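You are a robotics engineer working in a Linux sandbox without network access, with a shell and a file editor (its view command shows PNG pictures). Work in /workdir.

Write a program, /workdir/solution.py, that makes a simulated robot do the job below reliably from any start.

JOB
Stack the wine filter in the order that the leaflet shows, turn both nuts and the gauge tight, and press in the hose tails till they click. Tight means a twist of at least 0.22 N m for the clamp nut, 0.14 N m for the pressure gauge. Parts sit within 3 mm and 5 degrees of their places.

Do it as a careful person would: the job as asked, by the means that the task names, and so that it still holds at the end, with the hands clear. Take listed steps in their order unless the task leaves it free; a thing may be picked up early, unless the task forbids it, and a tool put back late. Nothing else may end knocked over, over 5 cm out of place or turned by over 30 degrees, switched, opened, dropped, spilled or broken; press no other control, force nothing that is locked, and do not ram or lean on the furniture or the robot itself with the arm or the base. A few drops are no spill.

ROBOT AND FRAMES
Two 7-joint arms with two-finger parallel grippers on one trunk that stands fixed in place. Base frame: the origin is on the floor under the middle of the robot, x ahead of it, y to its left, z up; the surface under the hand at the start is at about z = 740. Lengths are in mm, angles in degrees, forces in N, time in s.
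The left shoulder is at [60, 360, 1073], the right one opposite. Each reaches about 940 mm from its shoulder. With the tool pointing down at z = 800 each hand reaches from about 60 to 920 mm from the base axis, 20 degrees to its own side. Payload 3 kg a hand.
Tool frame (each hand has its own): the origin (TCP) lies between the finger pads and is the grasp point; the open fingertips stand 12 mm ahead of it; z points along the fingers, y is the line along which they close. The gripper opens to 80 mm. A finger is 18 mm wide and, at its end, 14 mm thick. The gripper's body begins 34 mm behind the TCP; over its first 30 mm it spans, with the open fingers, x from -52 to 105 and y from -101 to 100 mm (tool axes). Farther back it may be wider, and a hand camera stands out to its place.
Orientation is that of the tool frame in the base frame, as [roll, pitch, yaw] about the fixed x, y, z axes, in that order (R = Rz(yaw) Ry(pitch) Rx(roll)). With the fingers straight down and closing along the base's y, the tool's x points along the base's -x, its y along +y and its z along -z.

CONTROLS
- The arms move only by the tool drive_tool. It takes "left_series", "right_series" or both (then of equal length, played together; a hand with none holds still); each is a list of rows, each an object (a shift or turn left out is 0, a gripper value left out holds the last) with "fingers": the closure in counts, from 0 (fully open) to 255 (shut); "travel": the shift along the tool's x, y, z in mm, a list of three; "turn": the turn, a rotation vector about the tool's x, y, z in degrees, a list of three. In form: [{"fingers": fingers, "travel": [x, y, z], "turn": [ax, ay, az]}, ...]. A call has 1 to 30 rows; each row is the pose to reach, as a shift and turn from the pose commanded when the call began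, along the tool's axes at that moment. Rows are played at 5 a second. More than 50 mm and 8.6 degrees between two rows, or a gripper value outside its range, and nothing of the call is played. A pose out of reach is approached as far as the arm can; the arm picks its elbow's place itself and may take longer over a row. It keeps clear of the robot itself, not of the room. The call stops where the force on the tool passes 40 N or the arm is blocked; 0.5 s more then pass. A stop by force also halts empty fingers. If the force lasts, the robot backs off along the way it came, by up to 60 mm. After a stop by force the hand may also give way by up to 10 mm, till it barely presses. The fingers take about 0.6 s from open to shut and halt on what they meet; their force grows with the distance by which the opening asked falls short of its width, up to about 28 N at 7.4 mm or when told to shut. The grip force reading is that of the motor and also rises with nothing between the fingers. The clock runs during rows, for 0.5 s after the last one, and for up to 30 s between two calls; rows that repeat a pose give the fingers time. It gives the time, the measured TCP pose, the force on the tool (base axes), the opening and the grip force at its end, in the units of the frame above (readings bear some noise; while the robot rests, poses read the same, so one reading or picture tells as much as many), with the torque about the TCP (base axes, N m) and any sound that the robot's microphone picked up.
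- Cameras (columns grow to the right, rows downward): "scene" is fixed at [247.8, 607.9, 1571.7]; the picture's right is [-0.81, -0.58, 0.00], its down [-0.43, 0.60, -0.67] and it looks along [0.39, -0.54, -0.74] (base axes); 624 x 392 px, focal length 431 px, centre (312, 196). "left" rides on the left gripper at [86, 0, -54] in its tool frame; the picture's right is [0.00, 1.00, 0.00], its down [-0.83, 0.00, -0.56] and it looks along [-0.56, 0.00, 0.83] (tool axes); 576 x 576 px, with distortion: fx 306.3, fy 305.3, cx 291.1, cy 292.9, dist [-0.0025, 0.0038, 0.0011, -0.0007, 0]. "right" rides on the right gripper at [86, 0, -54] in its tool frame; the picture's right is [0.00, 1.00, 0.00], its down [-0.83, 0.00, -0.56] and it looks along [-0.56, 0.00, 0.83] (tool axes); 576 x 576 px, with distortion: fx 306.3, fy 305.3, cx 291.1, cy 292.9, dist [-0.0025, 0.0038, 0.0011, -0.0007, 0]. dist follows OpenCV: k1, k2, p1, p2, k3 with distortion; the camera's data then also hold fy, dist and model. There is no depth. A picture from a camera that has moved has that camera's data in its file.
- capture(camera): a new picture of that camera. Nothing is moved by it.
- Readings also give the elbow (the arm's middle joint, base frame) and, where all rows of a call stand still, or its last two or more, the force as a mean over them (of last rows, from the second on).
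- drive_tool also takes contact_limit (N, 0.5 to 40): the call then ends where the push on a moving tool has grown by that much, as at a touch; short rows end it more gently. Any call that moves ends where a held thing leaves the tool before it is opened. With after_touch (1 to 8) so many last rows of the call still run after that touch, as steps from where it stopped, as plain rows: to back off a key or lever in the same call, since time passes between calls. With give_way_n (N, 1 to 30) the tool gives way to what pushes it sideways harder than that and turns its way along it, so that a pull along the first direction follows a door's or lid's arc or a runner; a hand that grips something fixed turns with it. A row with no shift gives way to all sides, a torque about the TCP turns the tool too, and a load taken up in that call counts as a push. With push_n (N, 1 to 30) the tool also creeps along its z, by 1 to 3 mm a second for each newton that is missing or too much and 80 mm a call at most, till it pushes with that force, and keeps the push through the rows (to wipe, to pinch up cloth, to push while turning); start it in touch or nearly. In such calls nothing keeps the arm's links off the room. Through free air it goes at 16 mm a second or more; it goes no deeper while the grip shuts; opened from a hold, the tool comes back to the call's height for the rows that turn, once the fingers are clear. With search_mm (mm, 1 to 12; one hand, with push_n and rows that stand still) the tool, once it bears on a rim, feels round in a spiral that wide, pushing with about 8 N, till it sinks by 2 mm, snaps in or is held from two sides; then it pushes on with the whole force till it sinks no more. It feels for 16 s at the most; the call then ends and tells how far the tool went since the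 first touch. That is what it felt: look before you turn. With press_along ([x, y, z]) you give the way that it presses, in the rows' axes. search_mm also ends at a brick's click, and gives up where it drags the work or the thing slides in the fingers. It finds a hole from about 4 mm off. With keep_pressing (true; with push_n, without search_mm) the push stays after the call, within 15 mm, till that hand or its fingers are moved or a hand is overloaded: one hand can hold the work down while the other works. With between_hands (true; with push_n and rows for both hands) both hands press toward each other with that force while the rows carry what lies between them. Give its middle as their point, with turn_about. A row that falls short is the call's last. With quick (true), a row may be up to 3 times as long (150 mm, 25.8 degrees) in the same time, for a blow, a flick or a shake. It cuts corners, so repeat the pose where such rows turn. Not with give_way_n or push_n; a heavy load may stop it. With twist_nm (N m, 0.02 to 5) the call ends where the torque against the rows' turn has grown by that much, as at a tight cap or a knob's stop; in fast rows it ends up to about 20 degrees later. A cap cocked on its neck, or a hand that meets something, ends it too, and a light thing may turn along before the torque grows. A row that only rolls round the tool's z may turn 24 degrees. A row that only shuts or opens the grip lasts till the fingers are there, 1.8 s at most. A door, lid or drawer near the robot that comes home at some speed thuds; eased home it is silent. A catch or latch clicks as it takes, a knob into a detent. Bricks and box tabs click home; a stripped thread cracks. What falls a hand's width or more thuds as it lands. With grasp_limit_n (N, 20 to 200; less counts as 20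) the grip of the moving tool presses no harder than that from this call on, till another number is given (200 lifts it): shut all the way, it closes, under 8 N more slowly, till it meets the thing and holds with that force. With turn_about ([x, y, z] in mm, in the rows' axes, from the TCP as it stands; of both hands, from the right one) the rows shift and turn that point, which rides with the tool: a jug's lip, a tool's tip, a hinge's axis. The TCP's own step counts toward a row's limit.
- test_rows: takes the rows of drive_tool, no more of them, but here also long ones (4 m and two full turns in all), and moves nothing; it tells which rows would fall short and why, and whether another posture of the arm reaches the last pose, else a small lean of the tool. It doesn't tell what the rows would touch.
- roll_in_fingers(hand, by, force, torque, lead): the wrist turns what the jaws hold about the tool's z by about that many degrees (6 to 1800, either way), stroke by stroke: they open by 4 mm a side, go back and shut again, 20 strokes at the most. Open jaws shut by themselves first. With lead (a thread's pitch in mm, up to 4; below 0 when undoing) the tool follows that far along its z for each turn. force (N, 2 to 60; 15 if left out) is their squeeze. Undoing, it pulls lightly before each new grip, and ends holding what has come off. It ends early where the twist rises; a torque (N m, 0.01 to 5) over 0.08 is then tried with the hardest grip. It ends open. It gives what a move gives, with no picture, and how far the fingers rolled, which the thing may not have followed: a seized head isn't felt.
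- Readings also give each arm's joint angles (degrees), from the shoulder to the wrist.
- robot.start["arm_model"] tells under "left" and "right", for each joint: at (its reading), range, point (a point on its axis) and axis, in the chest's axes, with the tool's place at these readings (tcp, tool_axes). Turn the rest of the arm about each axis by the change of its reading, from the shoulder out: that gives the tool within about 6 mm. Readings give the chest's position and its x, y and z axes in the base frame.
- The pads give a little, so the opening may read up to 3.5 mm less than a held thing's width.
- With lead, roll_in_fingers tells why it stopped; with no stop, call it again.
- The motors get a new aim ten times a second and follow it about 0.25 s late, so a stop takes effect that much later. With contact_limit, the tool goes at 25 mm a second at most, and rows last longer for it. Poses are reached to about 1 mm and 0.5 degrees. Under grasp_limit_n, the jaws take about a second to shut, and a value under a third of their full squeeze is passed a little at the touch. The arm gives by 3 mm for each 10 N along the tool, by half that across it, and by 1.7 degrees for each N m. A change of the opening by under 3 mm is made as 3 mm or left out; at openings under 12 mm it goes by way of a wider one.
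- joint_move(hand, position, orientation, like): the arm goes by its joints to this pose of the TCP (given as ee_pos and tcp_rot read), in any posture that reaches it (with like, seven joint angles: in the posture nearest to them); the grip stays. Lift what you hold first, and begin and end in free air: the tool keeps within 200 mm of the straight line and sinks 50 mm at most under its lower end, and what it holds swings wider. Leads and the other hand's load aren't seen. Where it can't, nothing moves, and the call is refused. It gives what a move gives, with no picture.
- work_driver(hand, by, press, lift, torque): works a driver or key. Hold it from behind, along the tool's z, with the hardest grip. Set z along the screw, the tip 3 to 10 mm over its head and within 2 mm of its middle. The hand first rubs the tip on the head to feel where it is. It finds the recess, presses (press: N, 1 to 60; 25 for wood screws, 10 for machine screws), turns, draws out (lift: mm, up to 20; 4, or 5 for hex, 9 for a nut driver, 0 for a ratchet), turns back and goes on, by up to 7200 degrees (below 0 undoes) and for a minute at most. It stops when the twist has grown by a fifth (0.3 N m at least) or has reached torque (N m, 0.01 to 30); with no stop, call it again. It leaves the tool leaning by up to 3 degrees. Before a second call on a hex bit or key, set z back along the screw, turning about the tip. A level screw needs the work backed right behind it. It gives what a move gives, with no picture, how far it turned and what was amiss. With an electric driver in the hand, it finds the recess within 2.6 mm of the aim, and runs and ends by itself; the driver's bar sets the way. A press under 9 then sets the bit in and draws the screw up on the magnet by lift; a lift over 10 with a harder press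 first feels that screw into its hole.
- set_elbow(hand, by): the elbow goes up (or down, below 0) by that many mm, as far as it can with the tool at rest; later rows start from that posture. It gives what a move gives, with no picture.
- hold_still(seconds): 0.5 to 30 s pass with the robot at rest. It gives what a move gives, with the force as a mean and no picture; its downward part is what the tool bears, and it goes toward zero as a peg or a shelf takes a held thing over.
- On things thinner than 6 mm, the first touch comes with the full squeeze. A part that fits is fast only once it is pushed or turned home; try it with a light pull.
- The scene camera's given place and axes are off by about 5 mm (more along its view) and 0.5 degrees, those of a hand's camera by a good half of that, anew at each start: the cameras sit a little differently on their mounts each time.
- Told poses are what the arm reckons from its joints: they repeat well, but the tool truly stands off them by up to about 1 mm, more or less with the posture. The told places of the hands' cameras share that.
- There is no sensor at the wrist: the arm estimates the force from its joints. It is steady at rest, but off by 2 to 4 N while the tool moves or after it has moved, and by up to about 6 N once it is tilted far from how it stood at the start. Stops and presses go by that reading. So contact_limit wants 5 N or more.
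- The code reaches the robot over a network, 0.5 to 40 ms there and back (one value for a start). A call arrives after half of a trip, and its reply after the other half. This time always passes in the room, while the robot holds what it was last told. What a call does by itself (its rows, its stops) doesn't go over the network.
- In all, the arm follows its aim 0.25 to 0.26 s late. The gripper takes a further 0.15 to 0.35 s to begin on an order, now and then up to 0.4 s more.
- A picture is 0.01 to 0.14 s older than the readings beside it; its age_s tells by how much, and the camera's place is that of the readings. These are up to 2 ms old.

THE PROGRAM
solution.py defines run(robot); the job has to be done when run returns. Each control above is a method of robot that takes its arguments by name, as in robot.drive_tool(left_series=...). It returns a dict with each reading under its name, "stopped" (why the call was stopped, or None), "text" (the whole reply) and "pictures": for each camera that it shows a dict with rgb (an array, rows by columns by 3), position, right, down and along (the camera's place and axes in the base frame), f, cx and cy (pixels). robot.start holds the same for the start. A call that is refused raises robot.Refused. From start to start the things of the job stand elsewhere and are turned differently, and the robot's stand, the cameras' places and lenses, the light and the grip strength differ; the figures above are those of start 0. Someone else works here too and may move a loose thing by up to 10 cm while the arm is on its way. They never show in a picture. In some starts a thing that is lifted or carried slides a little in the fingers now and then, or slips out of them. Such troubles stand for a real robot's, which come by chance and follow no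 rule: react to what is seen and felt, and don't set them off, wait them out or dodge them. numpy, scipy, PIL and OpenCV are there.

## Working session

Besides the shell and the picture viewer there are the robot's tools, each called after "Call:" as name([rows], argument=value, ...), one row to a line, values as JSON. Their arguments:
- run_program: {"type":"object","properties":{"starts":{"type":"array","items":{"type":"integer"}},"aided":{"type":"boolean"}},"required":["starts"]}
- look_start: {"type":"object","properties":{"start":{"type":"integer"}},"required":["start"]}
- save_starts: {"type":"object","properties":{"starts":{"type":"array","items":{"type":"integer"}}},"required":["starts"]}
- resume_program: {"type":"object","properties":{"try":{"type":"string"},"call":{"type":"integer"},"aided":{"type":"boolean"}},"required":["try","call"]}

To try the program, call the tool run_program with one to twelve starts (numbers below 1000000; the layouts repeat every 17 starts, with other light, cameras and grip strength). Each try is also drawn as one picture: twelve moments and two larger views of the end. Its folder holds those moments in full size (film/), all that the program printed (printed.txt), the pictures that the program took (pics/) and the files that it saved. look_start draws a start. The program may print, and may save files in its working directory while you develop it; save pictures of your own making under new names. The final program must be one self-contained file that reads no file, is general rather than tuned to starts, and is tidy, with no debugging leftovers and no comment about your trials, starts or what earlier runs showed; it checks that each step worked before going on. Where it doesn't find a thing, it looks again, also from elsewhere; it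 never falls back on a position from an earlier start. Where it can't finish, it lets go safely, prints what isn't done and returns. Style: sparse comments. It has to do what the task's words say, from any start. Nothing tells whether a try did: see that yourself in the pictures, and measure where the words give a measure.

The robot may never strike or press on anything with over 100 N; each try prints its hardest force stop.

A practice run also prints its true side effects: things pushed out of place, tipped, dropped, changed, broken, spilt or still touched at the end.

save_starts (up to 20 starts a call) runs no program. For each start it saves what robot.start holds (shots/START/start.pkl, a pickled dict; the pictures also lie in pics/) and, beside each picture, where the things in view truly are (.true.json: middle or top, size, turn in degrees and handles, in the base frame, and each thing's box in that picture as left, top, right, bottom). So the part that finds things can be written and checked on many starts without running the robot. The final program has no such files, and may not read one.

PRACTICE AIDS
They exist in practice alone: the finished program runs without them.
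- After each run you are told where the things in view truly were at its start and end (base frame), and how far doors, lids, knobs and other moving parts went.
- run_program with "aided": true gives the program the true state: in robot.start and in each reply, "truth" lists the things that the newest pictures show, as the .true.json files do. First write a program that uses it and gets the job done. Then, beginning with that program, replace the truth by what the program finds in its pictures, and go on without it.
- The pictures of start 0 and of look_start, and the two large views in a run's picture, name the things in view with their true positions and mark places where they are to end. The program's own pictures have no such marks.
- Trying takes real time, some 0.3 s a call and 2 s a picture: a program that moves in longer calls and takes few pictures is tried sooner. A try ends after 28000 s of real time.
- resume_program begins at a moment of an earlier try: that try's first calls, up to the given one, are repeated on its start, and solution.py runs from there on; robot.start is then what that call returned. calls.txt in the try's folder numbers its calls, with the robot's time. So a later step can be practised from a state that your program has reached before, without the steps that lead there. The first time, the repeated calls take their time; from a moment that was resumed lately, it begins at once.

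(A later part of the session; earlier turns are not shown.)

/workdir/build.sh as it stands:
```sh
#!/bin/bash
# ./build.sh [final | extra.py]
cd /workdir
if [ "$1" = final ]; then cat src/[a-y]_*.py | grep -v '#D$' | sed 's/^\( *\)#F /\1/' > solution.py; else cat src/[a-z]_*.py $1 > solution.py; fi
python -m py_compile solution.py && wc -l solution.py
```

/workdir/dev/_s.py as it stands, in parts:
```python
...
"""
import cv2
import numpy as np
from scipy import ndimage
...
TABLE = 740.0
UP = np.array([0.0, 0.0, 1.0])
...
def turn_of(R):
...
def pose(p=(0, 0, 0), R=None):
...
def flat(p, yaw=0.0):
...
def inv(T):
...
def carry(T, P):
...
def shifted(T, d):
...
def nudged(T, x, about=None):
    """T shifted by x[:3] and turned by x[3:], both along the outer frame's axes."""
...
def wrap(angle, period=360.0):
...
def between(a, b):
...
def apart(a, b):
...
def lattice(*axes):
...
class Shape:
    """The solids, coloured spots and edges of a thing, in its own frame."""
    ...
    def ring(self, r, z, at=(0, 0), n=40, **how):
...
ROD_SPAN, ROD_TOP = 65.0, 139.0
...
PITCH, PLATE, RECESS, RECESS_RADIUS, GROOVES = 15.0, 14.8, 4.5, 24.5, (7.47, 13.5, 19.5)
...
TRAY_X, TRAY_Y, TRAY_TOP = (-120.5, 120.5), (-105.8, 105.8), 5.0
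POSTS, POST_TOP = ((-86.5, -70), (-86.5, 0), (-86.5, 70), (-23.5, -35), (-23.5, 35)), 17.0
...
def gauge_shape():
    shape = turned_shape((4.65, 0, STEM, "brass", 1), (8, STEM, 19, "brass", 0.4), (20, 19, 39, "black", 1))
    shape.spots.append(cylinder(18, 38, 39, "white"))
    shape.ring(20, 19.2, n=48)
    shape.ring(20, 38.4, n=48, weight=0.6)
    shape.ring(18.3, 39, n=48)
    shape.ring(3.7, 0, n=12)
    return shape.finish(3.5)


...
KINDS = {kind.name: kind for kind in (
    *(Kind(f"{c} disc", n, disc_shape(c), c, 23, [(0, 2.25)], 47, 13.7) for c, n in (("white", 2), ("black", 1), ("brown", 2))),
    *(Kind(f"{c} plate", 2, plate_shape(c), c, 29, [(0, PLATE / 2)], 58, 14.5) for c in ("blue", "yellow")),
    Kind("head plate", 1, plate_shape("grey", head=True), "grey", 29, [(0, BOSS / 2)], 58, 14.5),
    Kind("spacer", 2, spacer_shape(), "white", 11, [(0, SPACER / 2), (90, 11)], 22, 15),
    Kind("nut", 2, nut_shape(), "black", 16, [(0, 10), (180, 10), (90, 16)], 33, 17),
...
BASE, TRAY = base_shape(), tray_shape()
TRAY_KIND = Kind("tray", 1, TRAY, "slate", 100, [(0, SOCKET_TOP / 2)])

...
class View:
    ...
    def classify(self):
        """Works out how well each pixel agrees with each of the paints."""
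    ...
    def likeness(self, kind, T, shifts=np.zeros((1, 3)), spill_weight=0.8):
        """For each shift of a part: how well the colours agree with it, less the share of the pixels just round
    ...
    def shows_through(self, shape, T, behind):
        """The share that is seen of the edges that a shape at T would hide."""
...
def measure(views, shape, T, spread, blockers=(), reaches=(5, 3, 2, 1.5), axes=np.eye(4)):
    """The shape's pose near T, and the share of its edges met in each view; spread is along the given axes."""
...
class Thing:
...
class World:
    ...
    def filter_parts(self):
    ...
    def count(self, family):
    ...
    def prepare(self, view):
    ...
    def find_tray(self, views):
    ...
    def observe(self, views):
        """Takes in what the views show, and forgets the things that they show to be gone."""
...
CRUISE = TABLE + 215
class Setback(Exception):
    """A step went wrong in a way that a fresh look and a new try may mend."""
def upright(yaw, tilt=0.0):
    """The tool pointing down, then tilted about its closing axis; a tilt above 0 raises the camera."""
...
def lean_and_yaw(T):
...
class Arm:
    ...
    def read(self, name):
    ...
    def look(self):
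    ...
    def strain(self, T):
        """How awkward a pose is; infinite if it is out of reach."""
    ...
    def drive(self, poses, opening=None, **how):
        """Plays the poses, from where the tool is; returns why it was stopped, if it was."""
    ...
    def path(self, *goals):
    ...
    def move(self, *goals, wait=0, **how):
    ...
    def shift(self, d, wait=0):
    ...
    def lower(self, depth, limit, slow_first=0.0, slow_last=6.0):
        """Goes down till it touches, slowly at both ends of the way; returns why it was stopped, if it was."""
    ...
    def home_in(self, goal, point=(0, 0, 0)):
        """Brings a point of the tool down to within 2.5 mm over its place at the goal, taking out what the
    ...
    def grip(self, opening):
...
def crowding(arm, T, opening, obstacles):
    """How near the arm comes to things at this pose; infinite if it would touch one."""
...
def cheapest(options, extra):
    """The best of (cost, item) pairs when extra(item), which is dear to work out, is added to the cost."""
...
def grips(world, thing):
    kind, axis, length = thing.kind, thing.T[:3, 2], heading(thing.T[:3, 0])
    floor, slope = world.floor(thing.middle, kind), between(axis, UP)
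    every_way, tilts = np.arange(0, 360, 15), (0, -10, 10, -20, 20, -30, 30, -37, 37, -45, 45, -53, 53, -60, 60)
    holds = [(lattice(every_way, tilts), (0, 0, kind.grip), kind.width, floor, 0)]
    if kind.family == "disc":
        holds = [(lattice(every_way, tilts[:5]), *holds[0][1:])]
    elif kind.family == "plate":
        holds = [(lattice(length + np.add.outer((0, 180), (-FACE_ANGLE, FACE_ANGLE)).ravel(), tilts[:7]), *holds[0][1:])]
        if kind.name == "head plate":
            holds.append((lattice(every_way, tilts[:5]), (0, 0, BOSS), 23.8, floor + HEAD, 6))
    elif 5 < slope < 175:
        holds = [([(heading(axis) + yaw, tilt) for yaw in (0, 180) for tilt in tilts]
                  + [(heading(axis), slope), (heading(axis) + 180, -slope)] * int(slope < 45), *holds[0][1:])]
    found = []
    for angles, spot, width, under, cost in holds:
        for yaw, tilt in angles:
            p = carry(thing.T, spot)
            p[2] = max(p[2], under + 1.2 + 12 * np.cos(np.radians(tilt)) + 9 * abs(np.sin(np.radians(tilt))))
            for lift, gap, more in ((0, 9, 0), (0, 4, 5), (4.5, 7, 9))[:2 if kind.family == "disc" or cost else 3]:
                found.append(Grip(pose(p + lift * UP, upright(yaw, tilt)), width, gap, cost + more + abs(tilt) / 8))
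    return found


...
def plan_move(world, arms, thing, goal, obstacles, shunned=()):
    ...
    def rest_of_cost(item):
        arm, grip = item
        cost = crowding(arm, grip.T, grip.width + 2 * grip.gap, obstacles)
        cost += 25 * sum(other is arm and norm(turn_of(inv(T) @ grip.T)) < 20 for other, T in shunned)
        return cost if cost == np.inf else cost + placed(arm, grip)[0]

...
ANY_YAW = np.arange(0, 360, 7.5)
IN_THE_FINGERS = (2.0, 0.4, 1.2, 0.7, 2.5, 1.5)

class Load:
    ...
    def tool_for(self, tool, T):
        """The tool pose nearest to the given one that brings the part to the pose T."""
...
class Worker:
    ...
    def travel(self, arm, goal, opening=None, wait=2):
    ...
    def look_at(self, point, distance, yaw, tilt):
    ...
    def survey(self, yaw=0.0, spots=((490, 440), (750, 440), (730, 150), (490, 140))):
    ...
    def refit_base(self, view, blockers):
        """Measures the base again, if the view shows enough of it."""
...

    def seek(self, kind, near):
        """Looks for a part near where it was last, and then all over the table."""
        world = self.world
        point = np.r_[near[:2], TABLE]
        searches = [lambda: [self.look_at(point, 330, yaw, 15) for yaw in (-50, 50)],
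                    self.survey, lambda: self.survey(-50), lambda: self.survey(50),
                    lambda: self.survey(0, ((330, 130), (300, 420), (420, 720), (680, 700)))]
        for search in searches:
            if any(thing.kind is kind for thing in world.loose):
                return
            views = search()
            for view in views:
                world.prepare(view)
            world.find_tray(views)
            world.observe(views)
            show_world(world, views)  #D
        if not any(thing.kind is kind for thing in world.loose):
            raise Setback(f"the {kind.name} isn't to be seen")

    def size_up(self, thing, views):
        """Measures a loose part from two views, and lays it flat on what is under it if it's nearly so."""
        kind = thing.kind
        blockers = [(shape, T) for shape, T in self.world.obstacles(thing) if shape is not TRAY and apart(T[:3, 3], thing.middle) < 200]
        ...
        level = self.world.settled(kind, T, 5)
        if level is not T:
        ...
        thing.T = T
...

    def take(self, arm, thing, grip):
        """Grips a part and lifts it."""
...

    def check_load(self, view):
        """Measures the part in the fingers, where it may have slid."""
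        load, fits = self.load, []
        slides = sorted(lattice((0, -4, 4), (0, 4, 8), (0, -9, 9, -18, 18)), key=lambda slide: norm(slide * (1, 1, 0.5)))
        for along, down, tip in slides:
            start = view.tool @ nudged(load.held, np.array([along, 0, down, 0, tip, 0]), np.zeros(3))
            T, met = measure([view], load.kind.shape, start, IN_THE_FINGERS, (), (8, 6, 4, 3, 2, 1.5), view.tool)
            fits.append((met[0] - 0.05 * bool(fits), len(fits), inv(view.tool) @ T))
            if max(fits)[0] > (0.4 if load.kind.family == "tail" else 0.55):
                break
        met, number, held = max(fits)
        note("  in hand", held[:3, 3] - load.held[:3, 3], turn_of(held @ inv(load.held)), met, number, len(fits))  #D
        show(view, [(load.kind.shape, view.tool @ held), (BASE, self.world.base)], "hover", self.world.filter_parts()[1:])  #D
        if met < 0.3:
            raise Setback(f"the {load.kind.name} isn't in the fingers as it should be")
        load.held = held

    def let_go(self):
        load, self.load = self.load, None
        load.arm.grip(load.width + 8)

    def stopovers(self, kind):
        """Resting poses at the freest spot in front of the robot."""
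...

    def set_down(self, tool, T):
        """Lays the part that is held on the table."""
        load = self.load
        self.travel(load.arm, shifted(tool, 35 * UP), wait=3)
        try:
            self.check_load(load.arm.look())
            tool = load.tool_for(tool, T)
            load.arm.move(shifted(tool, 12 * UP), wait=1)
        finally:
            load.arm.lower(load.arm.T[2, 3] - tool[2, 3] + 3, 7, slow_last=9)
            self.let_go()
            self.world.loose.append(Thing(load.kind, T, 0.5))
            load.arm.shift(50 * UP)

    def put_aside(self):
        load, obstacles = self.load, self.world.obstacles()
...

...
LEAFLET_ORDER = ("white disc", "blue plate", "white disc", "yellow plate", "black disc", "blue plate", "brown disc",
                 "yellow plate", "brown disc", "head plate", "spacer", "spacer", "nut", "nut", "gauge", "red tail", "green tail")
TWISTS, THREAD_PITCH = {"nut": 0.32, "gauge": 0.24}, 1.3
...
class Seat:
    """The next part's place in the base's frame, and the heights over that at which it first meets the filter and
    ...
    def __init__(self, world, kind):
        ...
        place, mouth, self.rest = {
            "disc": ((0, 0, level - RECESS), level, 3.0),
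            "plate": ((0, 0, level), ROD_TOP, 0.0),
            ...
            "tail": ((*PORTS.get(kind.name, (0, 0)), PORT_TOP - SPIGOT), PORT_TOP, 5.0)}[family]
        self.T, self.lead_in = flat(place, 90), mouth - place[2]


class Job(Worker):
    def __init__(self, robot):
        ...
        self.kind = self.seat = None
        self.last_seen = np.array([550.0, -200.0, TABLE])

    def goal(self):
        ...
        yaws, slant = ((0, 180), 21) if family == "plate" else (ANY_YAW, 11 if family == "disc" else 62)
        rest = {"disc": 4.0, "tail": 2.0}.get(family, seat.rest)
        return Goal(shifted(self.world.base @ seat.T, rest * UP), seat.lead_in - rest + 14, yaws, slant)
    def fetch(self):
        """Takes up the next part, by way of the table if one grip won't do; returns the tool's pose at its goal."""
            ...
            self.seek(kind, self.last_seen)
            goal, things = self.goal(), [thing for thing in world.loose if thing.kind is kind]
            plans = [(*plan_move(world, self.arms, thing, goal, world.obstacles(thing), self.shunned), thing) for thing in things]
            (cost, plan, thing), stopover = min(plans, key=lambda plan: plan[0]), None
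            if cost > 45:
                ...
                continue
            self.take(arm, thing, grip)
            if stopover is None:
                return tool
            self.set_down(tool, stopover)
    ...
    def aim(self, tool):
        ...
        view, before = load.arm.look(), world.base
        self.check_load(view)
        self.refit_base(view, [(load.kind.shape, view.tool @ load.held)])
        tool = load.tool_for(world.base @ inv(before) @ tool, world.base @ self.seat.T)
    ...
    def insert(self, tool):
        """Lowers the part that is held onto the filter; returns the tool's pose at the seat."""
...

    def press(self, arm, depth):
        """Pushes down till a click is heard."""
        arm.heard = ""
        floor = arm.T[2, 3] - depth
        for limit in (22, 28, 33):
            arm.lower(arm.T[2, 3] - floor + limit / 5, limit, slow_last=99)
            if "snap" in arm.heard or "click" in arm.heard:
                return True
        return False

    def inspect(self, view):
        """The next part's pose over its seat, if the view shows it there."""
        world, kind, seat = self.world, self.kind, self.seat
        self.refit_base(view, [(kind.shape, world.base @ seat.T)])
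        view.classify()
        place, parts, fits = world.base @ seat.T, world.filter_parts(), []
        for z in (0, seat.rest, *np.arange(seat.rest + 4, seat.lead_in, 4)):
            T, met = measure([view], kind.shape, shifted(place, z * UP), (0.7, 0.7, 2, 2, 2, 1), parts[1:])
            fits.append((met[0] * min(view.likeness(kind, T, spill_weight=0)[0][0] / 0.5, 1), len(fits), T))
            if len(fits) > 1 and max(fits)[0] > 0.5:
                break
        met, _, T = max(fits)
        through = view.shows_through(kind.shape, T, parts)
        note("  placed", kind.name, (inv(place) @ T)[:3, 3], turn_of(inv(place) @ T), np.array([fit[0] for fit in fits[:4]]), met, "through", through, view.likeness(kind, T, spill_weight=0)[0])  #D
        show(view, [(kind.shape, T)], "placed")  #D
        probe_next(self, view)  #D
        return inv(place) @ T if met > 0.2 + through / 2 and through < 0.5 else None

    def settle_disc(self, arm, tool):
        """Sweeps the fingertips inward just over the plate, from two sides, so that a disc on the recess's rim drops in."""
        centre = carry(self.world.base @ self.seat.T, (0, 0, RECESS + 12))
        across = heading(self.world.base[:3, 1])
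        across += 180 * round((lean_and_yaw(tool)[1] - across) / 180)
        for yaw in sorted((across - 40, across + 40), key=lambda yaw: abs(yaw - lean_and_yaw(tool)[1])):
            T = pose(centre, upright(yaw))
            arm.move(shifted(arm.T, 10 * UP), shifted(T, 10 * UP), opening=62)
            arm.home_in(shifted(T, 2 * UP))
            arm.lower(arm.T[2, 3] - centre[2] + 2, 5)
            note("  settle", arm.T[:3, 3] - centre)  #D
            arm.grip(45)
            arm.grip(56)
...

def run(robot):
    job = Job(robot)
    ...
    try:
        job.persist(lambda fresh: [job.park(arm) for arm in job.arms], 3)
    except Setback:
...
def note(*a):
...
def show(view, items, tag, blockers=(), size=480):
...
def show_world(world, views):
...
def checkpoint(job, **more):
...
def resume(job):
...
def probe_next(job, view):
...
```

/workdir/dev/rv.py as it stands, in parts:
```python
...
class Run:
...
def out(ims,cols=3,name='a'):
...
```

View /workdir/view/a.png

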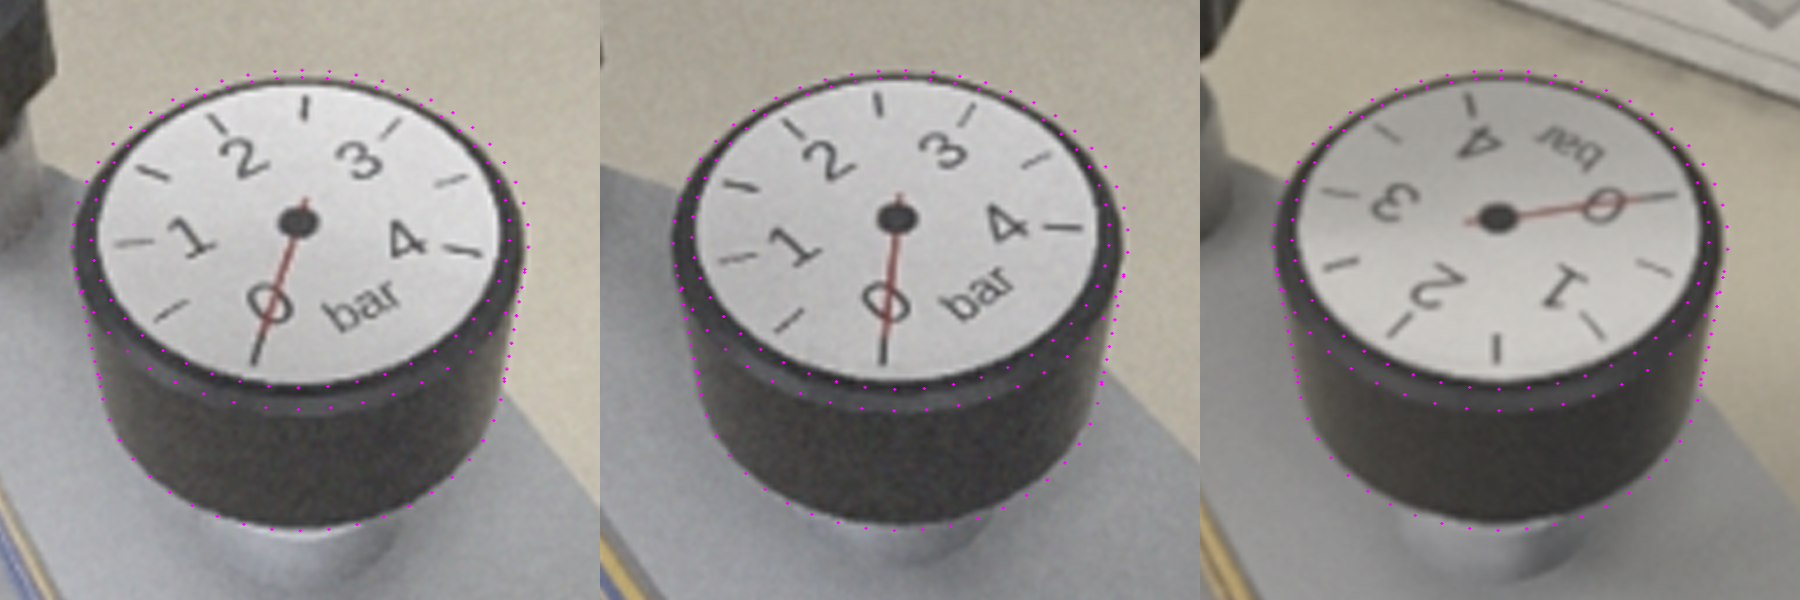

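```bash
cd /workdir; python - <<'E'
def sub(p, pairs):
    s=open(p).read()
    for a,b in pairs:
        assert a in s, (p,a)
        s=s.replace(a,b)
    open(p,'w').write(s)
sub('src/b_kit.py',[
("(20, 19, 39, \"black\", 1))","(19.85, 19, 39, \"black\", 1))"),
("shape.ring(20, 19.2, n=48)","shape.ring(19.85, 19.6, n=48)"),
("shape.ring(20, 38.4, n=48, weight=0.6)","shape.ring(19.85, 37.9, n=48, weight=0.6)"),
("shape.ring(18.3, 39, n=48)","shape.ring(17.55, 39.2, n=48)"),
("[(0, 2.25)], 47, 13.7)","[(0, 2.25)], 47, 7)"),
("TRAY_KIND =","RODS = Shape(*(solid for solid in BASE.solids if solid.hi[2] == ROD_TOP))\nTRAY_KIND ="),
])
sub('src/e_arm.py',[
("""        holds = [(lattice(every_way, tilts[:5]), *holds[0][1:])]
""","""        on_post = floor == TABLE + POST_TOP
        holds = [(lattice(every_way, tilts[:5]), *holds[0][1:3], TABLE + TRAY_TOP if on_post else floor, 0)]
"""),
("""        cost += 25 * sum(""","""        if cost < np.inf and thing.kind.family == "disc":
            cost = max(cost, crowding(arm, grip.T, grip.width - 2, obstacles))
        cost += 25 * sum("""),
])
p='src/f_job.py'; s=open(p).read()
a=s.index('    def seek('); b=s.index('    def size_up')
s=s[:a]+'''    def take_in(self, views):
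        for view in views:
            self.world.prepare(view)
        self.world.find_tray(views)
        self.world.observe(views)
        show_world(self.world, views)  #D

    def look_round(self, near, yaws=(-50, 50)):
        return [self.look_at(np.r_[near[:2], TABLE], 330, yaw, 15) for yaw in yaws]

    def seek(self, kind, near):
        """Looks for a part near where it was last, and then all over the table."""
        searches = [lambda: self.look_round(near), self.survey, lambda: self.look_round(self.world.base[:3, 3], (-110, 0, 110)),
                    lambda: self.survey(-50), lambda: self.survey(50),
                    lambda: self.survey(0, ((330, 130), (300, 420), (420, 720), (680, 700)))]
        while not any(thing.kind is kind for thing in self.world.loose):
            if not searches:
                raise Setback(f"the {kind.name} isn't to be seen")
            self.take_in(searches.pop(0)())

'''+s[b:]
a=s.index('    def check_load('); b=s.index('    def let_go')
s=s[:a]+'''    def check_load(self, view):
        """Measures the part in the fingers, where it may have slid or turned; false if it isn't seen there."""
        load, fits = self.load, []
        slides = sorted(lattice((0, -4, 4), (0,), (0, 4, 8)), key=norm)
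        turns = [(0, tip, 0) for tip in (0, -9, 9, -18, 18)] + [(0, 0, -6), (0, 0, 6)] * (load.kind.family == "plate")
        for twist in turns:
            for slide in slides:
                start = view.tool @ nudged(load.held, np.r_[slide, twist], np.zeros(3))
                T, met = measure([view], load.kind.shape, start, IN_THE_FINGERS, (), (8, 6, 4, 3, 2, 1.5), view.tool)
                fits.append((met[0] - 0.03 * bool(fits), len(fits), inv(view.tool) @ T))
                if max(fits)[0] > 0.68:
                    break
            if max(fits)[0] > 0.5:
                break
        met, number, held = max(fits)
        note("  in hand", held[:3, 3] - load.held[:3, 3], turn_of(held @ inv(load.held)), met, number, len(fits))  #D
        show(view, [(load.kind.shape, view.tool @ held), (BASE, self.world.base)], "hover", self.world.filter_parts()[1:])  #D
        if met > 0.3:
            load.held = held
        return met > 0.3

'''+s[b:]
a=s.index('    def set_down('); b=s.index('    def put_aside')
s=s[:a]+'''    def set_down(self, tool, T):
        """Lays the part that is held on the table."""
        load, arm = self.load, self.load.arm
        self.travel(arm, shifted(tool, 35 * UP), wait=3)
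        if self.check_load(arm.look()):
            tool = load.tool_for(tool, T)
            arm.move(shifted(tool, 12 * UP), wait=1)
        arm.lower(arm.T[2, 3] - tool[2, 3] + 3, 7, slow_last=15)
        self.let_go()
        self.world.loose.append(Thing(load.kind, T, 0.5))
        arm.shift(50 * UP)

'''+s[b:]
s=s.replace("IN_THE_FINGERS = (2.0, 0.4, 1.2, 0.7, 2.5, 1.5)","IN_THE_FINGERS = (2.0, 0.4, 1.2, 0.7, 2.5, 2.5)")
s=s.replace('''"disc": ((0, 0, level - RECESS), level, 3.0),''','''"disc": ((0, 0, level - RECESS), level + 7, 0.0),''')
s=s.replace('''rest = {"disc": 4.0, "tail": 2.0}''','''rest = {"disc": 11.5, "tail": 2.0}''')
s=s.replace('''        self.T, self.lead_in = flat(place, 90), mouth - place[2]
''','''        self.T, self.lead_in = flat(place, 90), mouth - place[2]
        self.handled = self.released = self.made_fast = False
        self.stray = None
''')
s=s.replace('''            goal, things = self.goal(), [thing for thing in world.loose if thing.kind is kind]
''','''            goal, things = self.goal(), [thing for thing in world.loose if thing.kind is kind]
            things = [thing for thing in things if apart(thing.middle, goal.T[:3, 3]) < 30] or things
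''')
s=s.replace('''        self.stray = None
''','')
s=s.replace('''            self.take(arm, thing, grip)
''','''            self.take(arm, thing, grip)
            self.seat.handled, self.seat.released = True, False
''')
s=s.replace('''        self.check_load(view)
        self.refit_base''','''        if not self.check_load(view):
            raise Setback(f"the {load.kind.name} isn't in the fingers as it should be")
        self.refit_base''')
a=s.index('    def press('); b=s.index('def run(robot)')
s=s[:a]+'''    def press(self, arm, depth):
        """Pushes down, harder and harder, till a click is heard."""
        floor = arm.T[2, 3] - depth
        for limit in (22, 28, 33):
            if "snap" not in arm.heard and "click" not in arm.heard:
                arm.lower(arm.T[2, 3] - floor + limit / 5, limit, slow_last=99)
        return "snap" in arm.heard or "click" in arm.heard

    def sweep_in(self, arm):
        """Narrows the fingertips just over the plate, which sweeps in a disc that hangs on the rim of the recess;
        false if they meet the disc from both sides."""
        arm.lower(arm.T[2, 3] - carry(self.world.base @ self.seat.T, (0, 0, RECESS + 12.4))[2], 5)
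        arm.grip(self.kind.width - 4)
        clear = arm.opening < self.kind.width - 2.7
        arm.grip(self.kind.width + 8)
        return clear

    def put_on(self):
        """Fetches the next part and lets it go on its seat; returns the arm."""
        tool = self.fetch()
        arm, seat, family = self.load.arm, self.seat, self.kind.family
        arm.heard = ""
        tool = self.insert(tool)
        seat.made_fast = self.press(arm, arm.T[2, 3] - tool[2, 3]) if family == "tail" else family in ("plate", "spacer")
        self.let_go()
        seat.released = True
        if family == "disc":
            seat.made_fast = self.sweep_in(arm)
        arm.move(shifted(arm.T, max(TABLE + ROD_TOP + 35 - arm.T[2, 3], 50) * UP), wait=3)
        return arm

    def inspect(self, view):
        """The next part's pose over its seat, if the view shows it there."""
        world, kind, seat = self.world, self.kind, self.seat
        self.refit_base(view, [(kind.shape, world.base @ seat.T)])
        view.classify()
        place, parts, fits = world.base @ seat.T, world.filter_parts(), []
        for z in (0, seat.rest, *np.arange(seat.rest + 4, seat.lead_in, 4)):
            T, met = measure([view], kind.shape, shifted(place, z * UP), (0.7, 0.7, 2, 2, 2, 1), [(RODS, world.base)] + parts[1:])
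            fits.append((met[0] * min(view.likeness(kind, T, spill_weight=0)[0][0] / 0.5, 1), len(fits), T))
            if len(fits) > 1 and max(fits)[0] > 0.5:
                break
        met, _, T = max(fits)
        through = view.shows_through(kind.shape, T, parts)
        note("  placed", kind.name, (inv(place) @ T)[:3, 3], turn_of(inv(place) @ T), np.array([fit[0] for fit in fits[:4]]), met, "through", through, view.likeness(kind, T, spill_weight=0)[0])  #D
        show(view, [(kind.shape, T)], "placed")  #D
        probe_next(self, view)  #D
        if kind.family == "disc":
            return np.eye(4) if met > 0.3 and through < 0.4 else None
        return inv(place) @ T if met > (0.22 if seat.released else 0.35) + through / 4 else None

    def find_on_seat(self, arm=None):
        """Looks from several sides, if need be, till the next part is seen where it should be by now."""
        seat, sightings = self.seat, []
        for number in range(3 if seat.released else 2):
            if number == 0 and arm and between(arm.T[:3, 2], -UP) < 25:
                view = arm.look()
            else:
                view = self.look_at((self.world.base @ seat.T)[:3, 3], 190, next(self.outlooks), -10)
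            found = self.inspect(view)
            sightings += [] if found is None else [found]
            if found is not None and self.is_down(found, 0 if seat.made_fast else seat.rest):
                return found
        return min(sightings, key=lambda T: T[2, 3], default=None)

    @staticmethod
    def is_down(found, height=0.0):
        return apart(found[:3, 3], (0, 0)) < 2.5 and found[2, 3] < height + 2.2 and between(found[:3, 2], UP) < 4

    def over_seat(self, height, opening, unlike=None):
        """Brings the handier hand, upright, over the seat; if asked, turned well away from a given yaw."""
        point, obstacles = carry(self.world.base @ self.seat.T, (0, 0, height)), self.world.obstacles()
        yaws = [yaw for yaw in ANY_YAW if unlike is None or abs(wrap(yaw - unlike, 180)) > 50]
        options = [(arm.strain(T) + 2 * T[0, 0] + apart(arm.T[:3, 3], point) / 150, (arm, T))
                   for arm in self.arms for T in (pose(point, upright(yaw)) for yaw in yaws)]
        best = cheapest(options, lambda item: crowding(*item, opening, obstacles))[1]
        if best is None:
            raise Setback(f"no hand can get over the {self.kind.name}")
        arm, T = best
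        self.travel(arm, shifted(T, 45 * UP), opening, wait=3)
        self.refit_base(arm.look(), [(self.kind.shape, self.world.base @ self.seat.T)])
        return arm

    def centre_on(self, arm, height):
        arm.home_in(pose(carry(self.world.base @ self.seat.T, (0, 0, height)), upright(lean_and_yaw(arm.T)[1])))

    def seat_disc(self):
        yaw = None
        for _ in range(3):
            arm = self.over_seat(RECESS + 15, 66, yaw)
            self.centre_on(arm, RECESS + 18)
            clear, yaw = self.sweep_in(arm), lean_and_yaw(arm.T)[1]
            arm.move(shifted(arm.T, 45 * UP), wait=3)
            if clear:
                break
        return arm, clear

    def seat_tail(self, height):
        """Pushes on the tail's top with the shut fingers. One that is down already doesn't click again."""
        top = self.kind.shape.hi[2] + 12
        arm = self.over_seat(top, 0)
        self.centre_on(arm, top + height + 3)
        arm.heard = ""
        clicked = self.press(arm, height + 3)
        arm.shift(50 * UP)
        return None, clicked or height < 1.5

    def screw(self, height):
        """Turns a nut or the gauge down till two tries running have ended at the twist; one that binds too high
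        up is backed off and begun again."""
        kind, seat = self.kind, self.seat
        arm, stops, start = self.over_seat(kind.grip + height, kind.width + 16), 0, height
        for _ in range(9):
            self.centre_on(arm, kind.grip + np.clip(height, 0.5, seat.rest + 2))
            by = 150 if stops else 1440
            if stops and height > 3:
                by = -90 - 360 * (start - height) / THREAD_PITCH
            reply = arm.call("roll_in_fingers", hand=arm.side, by=by, lead=np.sign(by) * THREAD_PITCH,
                             **({"torque": TWISTS[kind.family]} if by > 0 else {}))
            height = start if by < 0 else height - THREAD_PITCH * reply["fingers rolled"] / 360
            stops = stops + 1 if by > 0 and "rose to the torque" in (reply["stopped"] or "") else 0
            if arm.opening < kind.width + 4:
                arm.grip(kind.width + 16)
            if stops == 2:
                break
        arm.move(shifted(arm.T, 45 * UP), wait=3)
        return arm, stops == 2

    def fit(self):
        """One try at putting the next part on and making it fast."""
        world, kind, seat = self.world, self.kind, self.seat
        family = kind.family
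        if seat.handled:
            world.loose = [thing for thing in world.loose if apart(thing.middle, (world.base @ seat.T)[:3, 3]) > 6]
        found = self.find_on_seat() if seat.handled else None
        if found is None:
            found = self.find_on_seat(self.put_on())
        if found is None:
            raise Setback(f"the {kind.name} isn't on the filter")
        if not seat.made_fast and self.is_down(found, seat.rest + 2):
            height = max(found[2, 3], 0)
            arm, seat.made_fast = (self.screw(height) if family in TWISTS else self.seat_tail(height) if family == "tail"
                                   else self.seat_disc() if family == "disc" else (None, True))
            if not seat.made_fast:
                raise Setback(f"the {kind.name} doesn't go home")
            seat.released, found = True, self.find_on_seat(arm)
        if found is None or not self.is_down(found):
            seat.made_fast = False
            if found is not None and not (family in TWISTS and self.is_down(found, seat.rest + 2)):
                seat.handled = False
                world.loose.append(Thing(kind, world.base @ seat.T @ found, 0.9))
            raise Setback(f"the {kind.name} isn't down in its place")
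        world.built.append(Thing(kind, seat.T))

    def tighten_again(self):
        if not self.screw(0.0)[1]:
            raise Setback("the first nut doesn't come tight")

    def free_hands(self):
        """Lifts the hands clear, lays aside what is held, and looks for what has slipped out."""
        for arm in self.arms:
            if arm.T[2, 3] < CRUISE - 10:
                arm.drive(arm.path(shifted(arm.T, (CRUISE - arm.T[2, 3]) * UP)))
        if self.load and self.load.arm.opening < self.load.width - 3:
            self.last_seen, self.load = self.load.arm.T[:3, 3], None
            self.take_in(self.look_round(self.last_seen))
        if self.load:
            self.put_aside()

    def persist(self, step, tries):
        for number in range(tries):
            try:
                self.free_hands()
                return step()
            except Setback as setback:
                print(f"{setback}; {'looking again' if number + 1 < tries else 'giving up'}")
                note("SETBACK", setback)  #D
        raise Setback("too many setbacks")

    def run(self):
        if not resume(self):  #D
            self.persist(self.get_bearings, 3)  #D
        #F self.persist(self.get_bearings, 3)
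        for name in LEAFLET_ORDER[len(self.world.built):]:
            checkpoint(self)  #D
            earlier, self.kind, self.shunned = self.seat, KINDS[name], []
            self.seat = Seat(self.world, self.kind)
            self.persist(self.fit, 12)
            if name == "nut" and self.world.count("nut") == 2 and earlier:
                self.seat = earlier
                self.persist(self.tighten_again, 3)


'''+s[b:]
s=s.replace("job.persist(lambda fresh: [job.park","job.persist(lambda: [job.park")
s=s.replace('''        self.last_seen = np.array([550.0, -200.0, TABLE])
''','''        self.last_seen = np.array([550.0, 0.0, TABLE])
        self.outlooks = itertools.cycle((0, 60, -60, 30, -30))
''')
open(p,'w').write(s)
sub('src/a_core.py',[("import cv2\n","import itertools\n\nimport cv2\n")])
sub('src/z_dev.py',[("(0.7, 0.7, 2, 2, 2, 1), parts[1:])","(0.7, 0.7, 2, 2, 2, 1), [(RODS, w.base)] + parts[1:])")])
E
cat > dev/x_fast.py <<'E'


def _no_screw(self, height):
    arm = self.over_seat(self.kind.grip + height, self.kind.width + 16)
    self.seat.T = shifted(self.seat.T, self.seat.rest * UP * (height > 1))
    return arm, True
Job.screw = _no_screw
E
./build.sh dev/x_fast.py; cd dev; python g1.py; cat > g2.py <<'E'
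from rv import *
import _s
_s._log=sys.stdout; _s.show=lambda *a,**k:None
class R:
    start={}
for name,call in (('021',310),('021',290),('021',421),('021',442),('021',477),('022_start103',479),('022_start103',389),('022_start107',53),('022_start103',324)):
    r=Run(name); v=r.view(call); j=Job(R); j.world=r.world(call-1); j.kind=KINDS[LEAFLET_ORDER[len(j.world.built)]]; j.seat=Seat(j.world,j.kind)
    print(name,call,j.inspect(v) is not None)
E
python g2.py | grep -v "  base"
```

```text
1767 solution.py
021 (np.float64(17.6), np.float64(39.2)) [(0.47, 1.0), (-0.12, 1.0), (-0.52, 1.0)]
021 (np.float64(19.8), np.float64(19.6)) [(0.19, 1.0), (-0.0, 1.0), None]
021 (np.float64(19.8), np.float64(37.9)) [(0.55, 0.5), (-0.06, 0.6), None]
021 (np.float64(17.6), np.float64(39.2)) [(-0.06, 1.0), (-0.02, 1.0), (0.02, 1.0)]
021 (np.float64(19.8), np.float64(19.6)) [(-0.16, 1.0), (0.24, 1.0), None]
021 (np.float64(19.8), np.float64(37.9)) [(0.05, 0.54), (0.39, 0.6), None]
022_start103 (np.float64(17.6), np.float64(39.2)) [(-0.11, 1.0), (-0.05, 1.0), (-0.07, 1.0)]
022_start103 (np.float64(19.8), np.float64(19.6)) [(-0.28, 1.0), (-0.11, 1.0), None]
022_start103 (np.float64(19.8), np.float64(37.9)) [(-0.07, 0.46), (0.0, 0.6), None]
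[0|0]   placed spacer [-0.43  0.43  1.23] [0.74 0.59 0.  ] [0.41 0.41 0.43 0.16] 0.43 through 0.18 [0.66]
[0|0]   absent nut 0.00 through 0.57 [0.]
021 310 True
[0|0]   placed spacer [-0.27 -0.13 -0.26] [-0.18  0.03  0.  ] [0.71 0.71] 0.71 through 0.16 [0.64]
021 290 True
[0|0]   placed gauge [0.29 0.01 3.34] [-0.09 -0.14 -0.  ] [0.95 0.95] 0.95 through 0.19 [0.84]
[0|0]   absent red tail 0.19 through 0.79 [0.35]
021 421 True
[0|0]   placed gauge [ 0.39  0.03 -0.09] [-0.09 -0.1   0.  ] [0.96 0.84] 0.96 through 0.24 [0.85]
[0|0]   absent red tail 0.20 through 0.89 [0.35]
021 442 True
[0|0]   placed green tail [-1.14  0.71 -0.73] [0.9  1.07 0.  ] [0.2  0.08 0.11] 0.20 through 1.00 [0.35]
021 477 False
[0|0]   placed gauge [ 0.45 -0.21  3.53] [-0.05 -0.13  0.  ] [0.36 0.94] 0.94 through 0.24 [0.81]
[0|0]   absent red tail 0.20 through 0.81 [0.35]
022_start103 479 True
[0|0]   placed spacer [ 0.06 -0.15 -0.65] [0.18 0.22 0.  ] [0.72 0.72] 0.72 through 0.14 [0.67]
[0|0]   absent spacer 0.09 through 0.89 [0.24]
022_start103 389 True
[0|0]   placed white disc [-0.09  1.36  5.04] [-1.17  0.22  0.  ] [0.83 0.83] 0.83 through 1.00 [0.46]
[0|0]   absent blue plate 0.00 through 0.91 [0.]
022_start107 53 False
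[0|0]   placed brown disc [-0.21  0.35  0.9 ] [ 0.26 -0.03 -0.  ] [0.72 0.72] 0.72 through 0.00 [0.88]
[0|0]   absent head plate 0.06 through 0.96 [0.23]
022_start103 324 True
```

```bash
cd /workdir; python - <<'E'
p='src/f_job.py'; s=open(p).read()
a='''        if seat.handled:
            world.loose = [thing for thing in world.loose if apart(thing.middle, (world.base @ seat.T)[:3, 3]) > 6]
'''
assert a in s
s=s.replace(a,'')
a='''            raise Setback(f"the {kind.name} isn't on the filter")
'''
s=s.replace(a,a+'''        world.loose = [thing for thing in world.loose if apart(thing.middle, (world.base @ seat.T)[:3, 3]) > 12]
''')
s=s.replace("if apart(thing.middle, goal.T[:3, 3]) < 30] or things","if apart(thing.middle, world.base[:3, 3]) < 80] or things")
open(p,'w').write(s)
E
./build.sh dev/x_fast.py
```

```text
1766 solution.py
```

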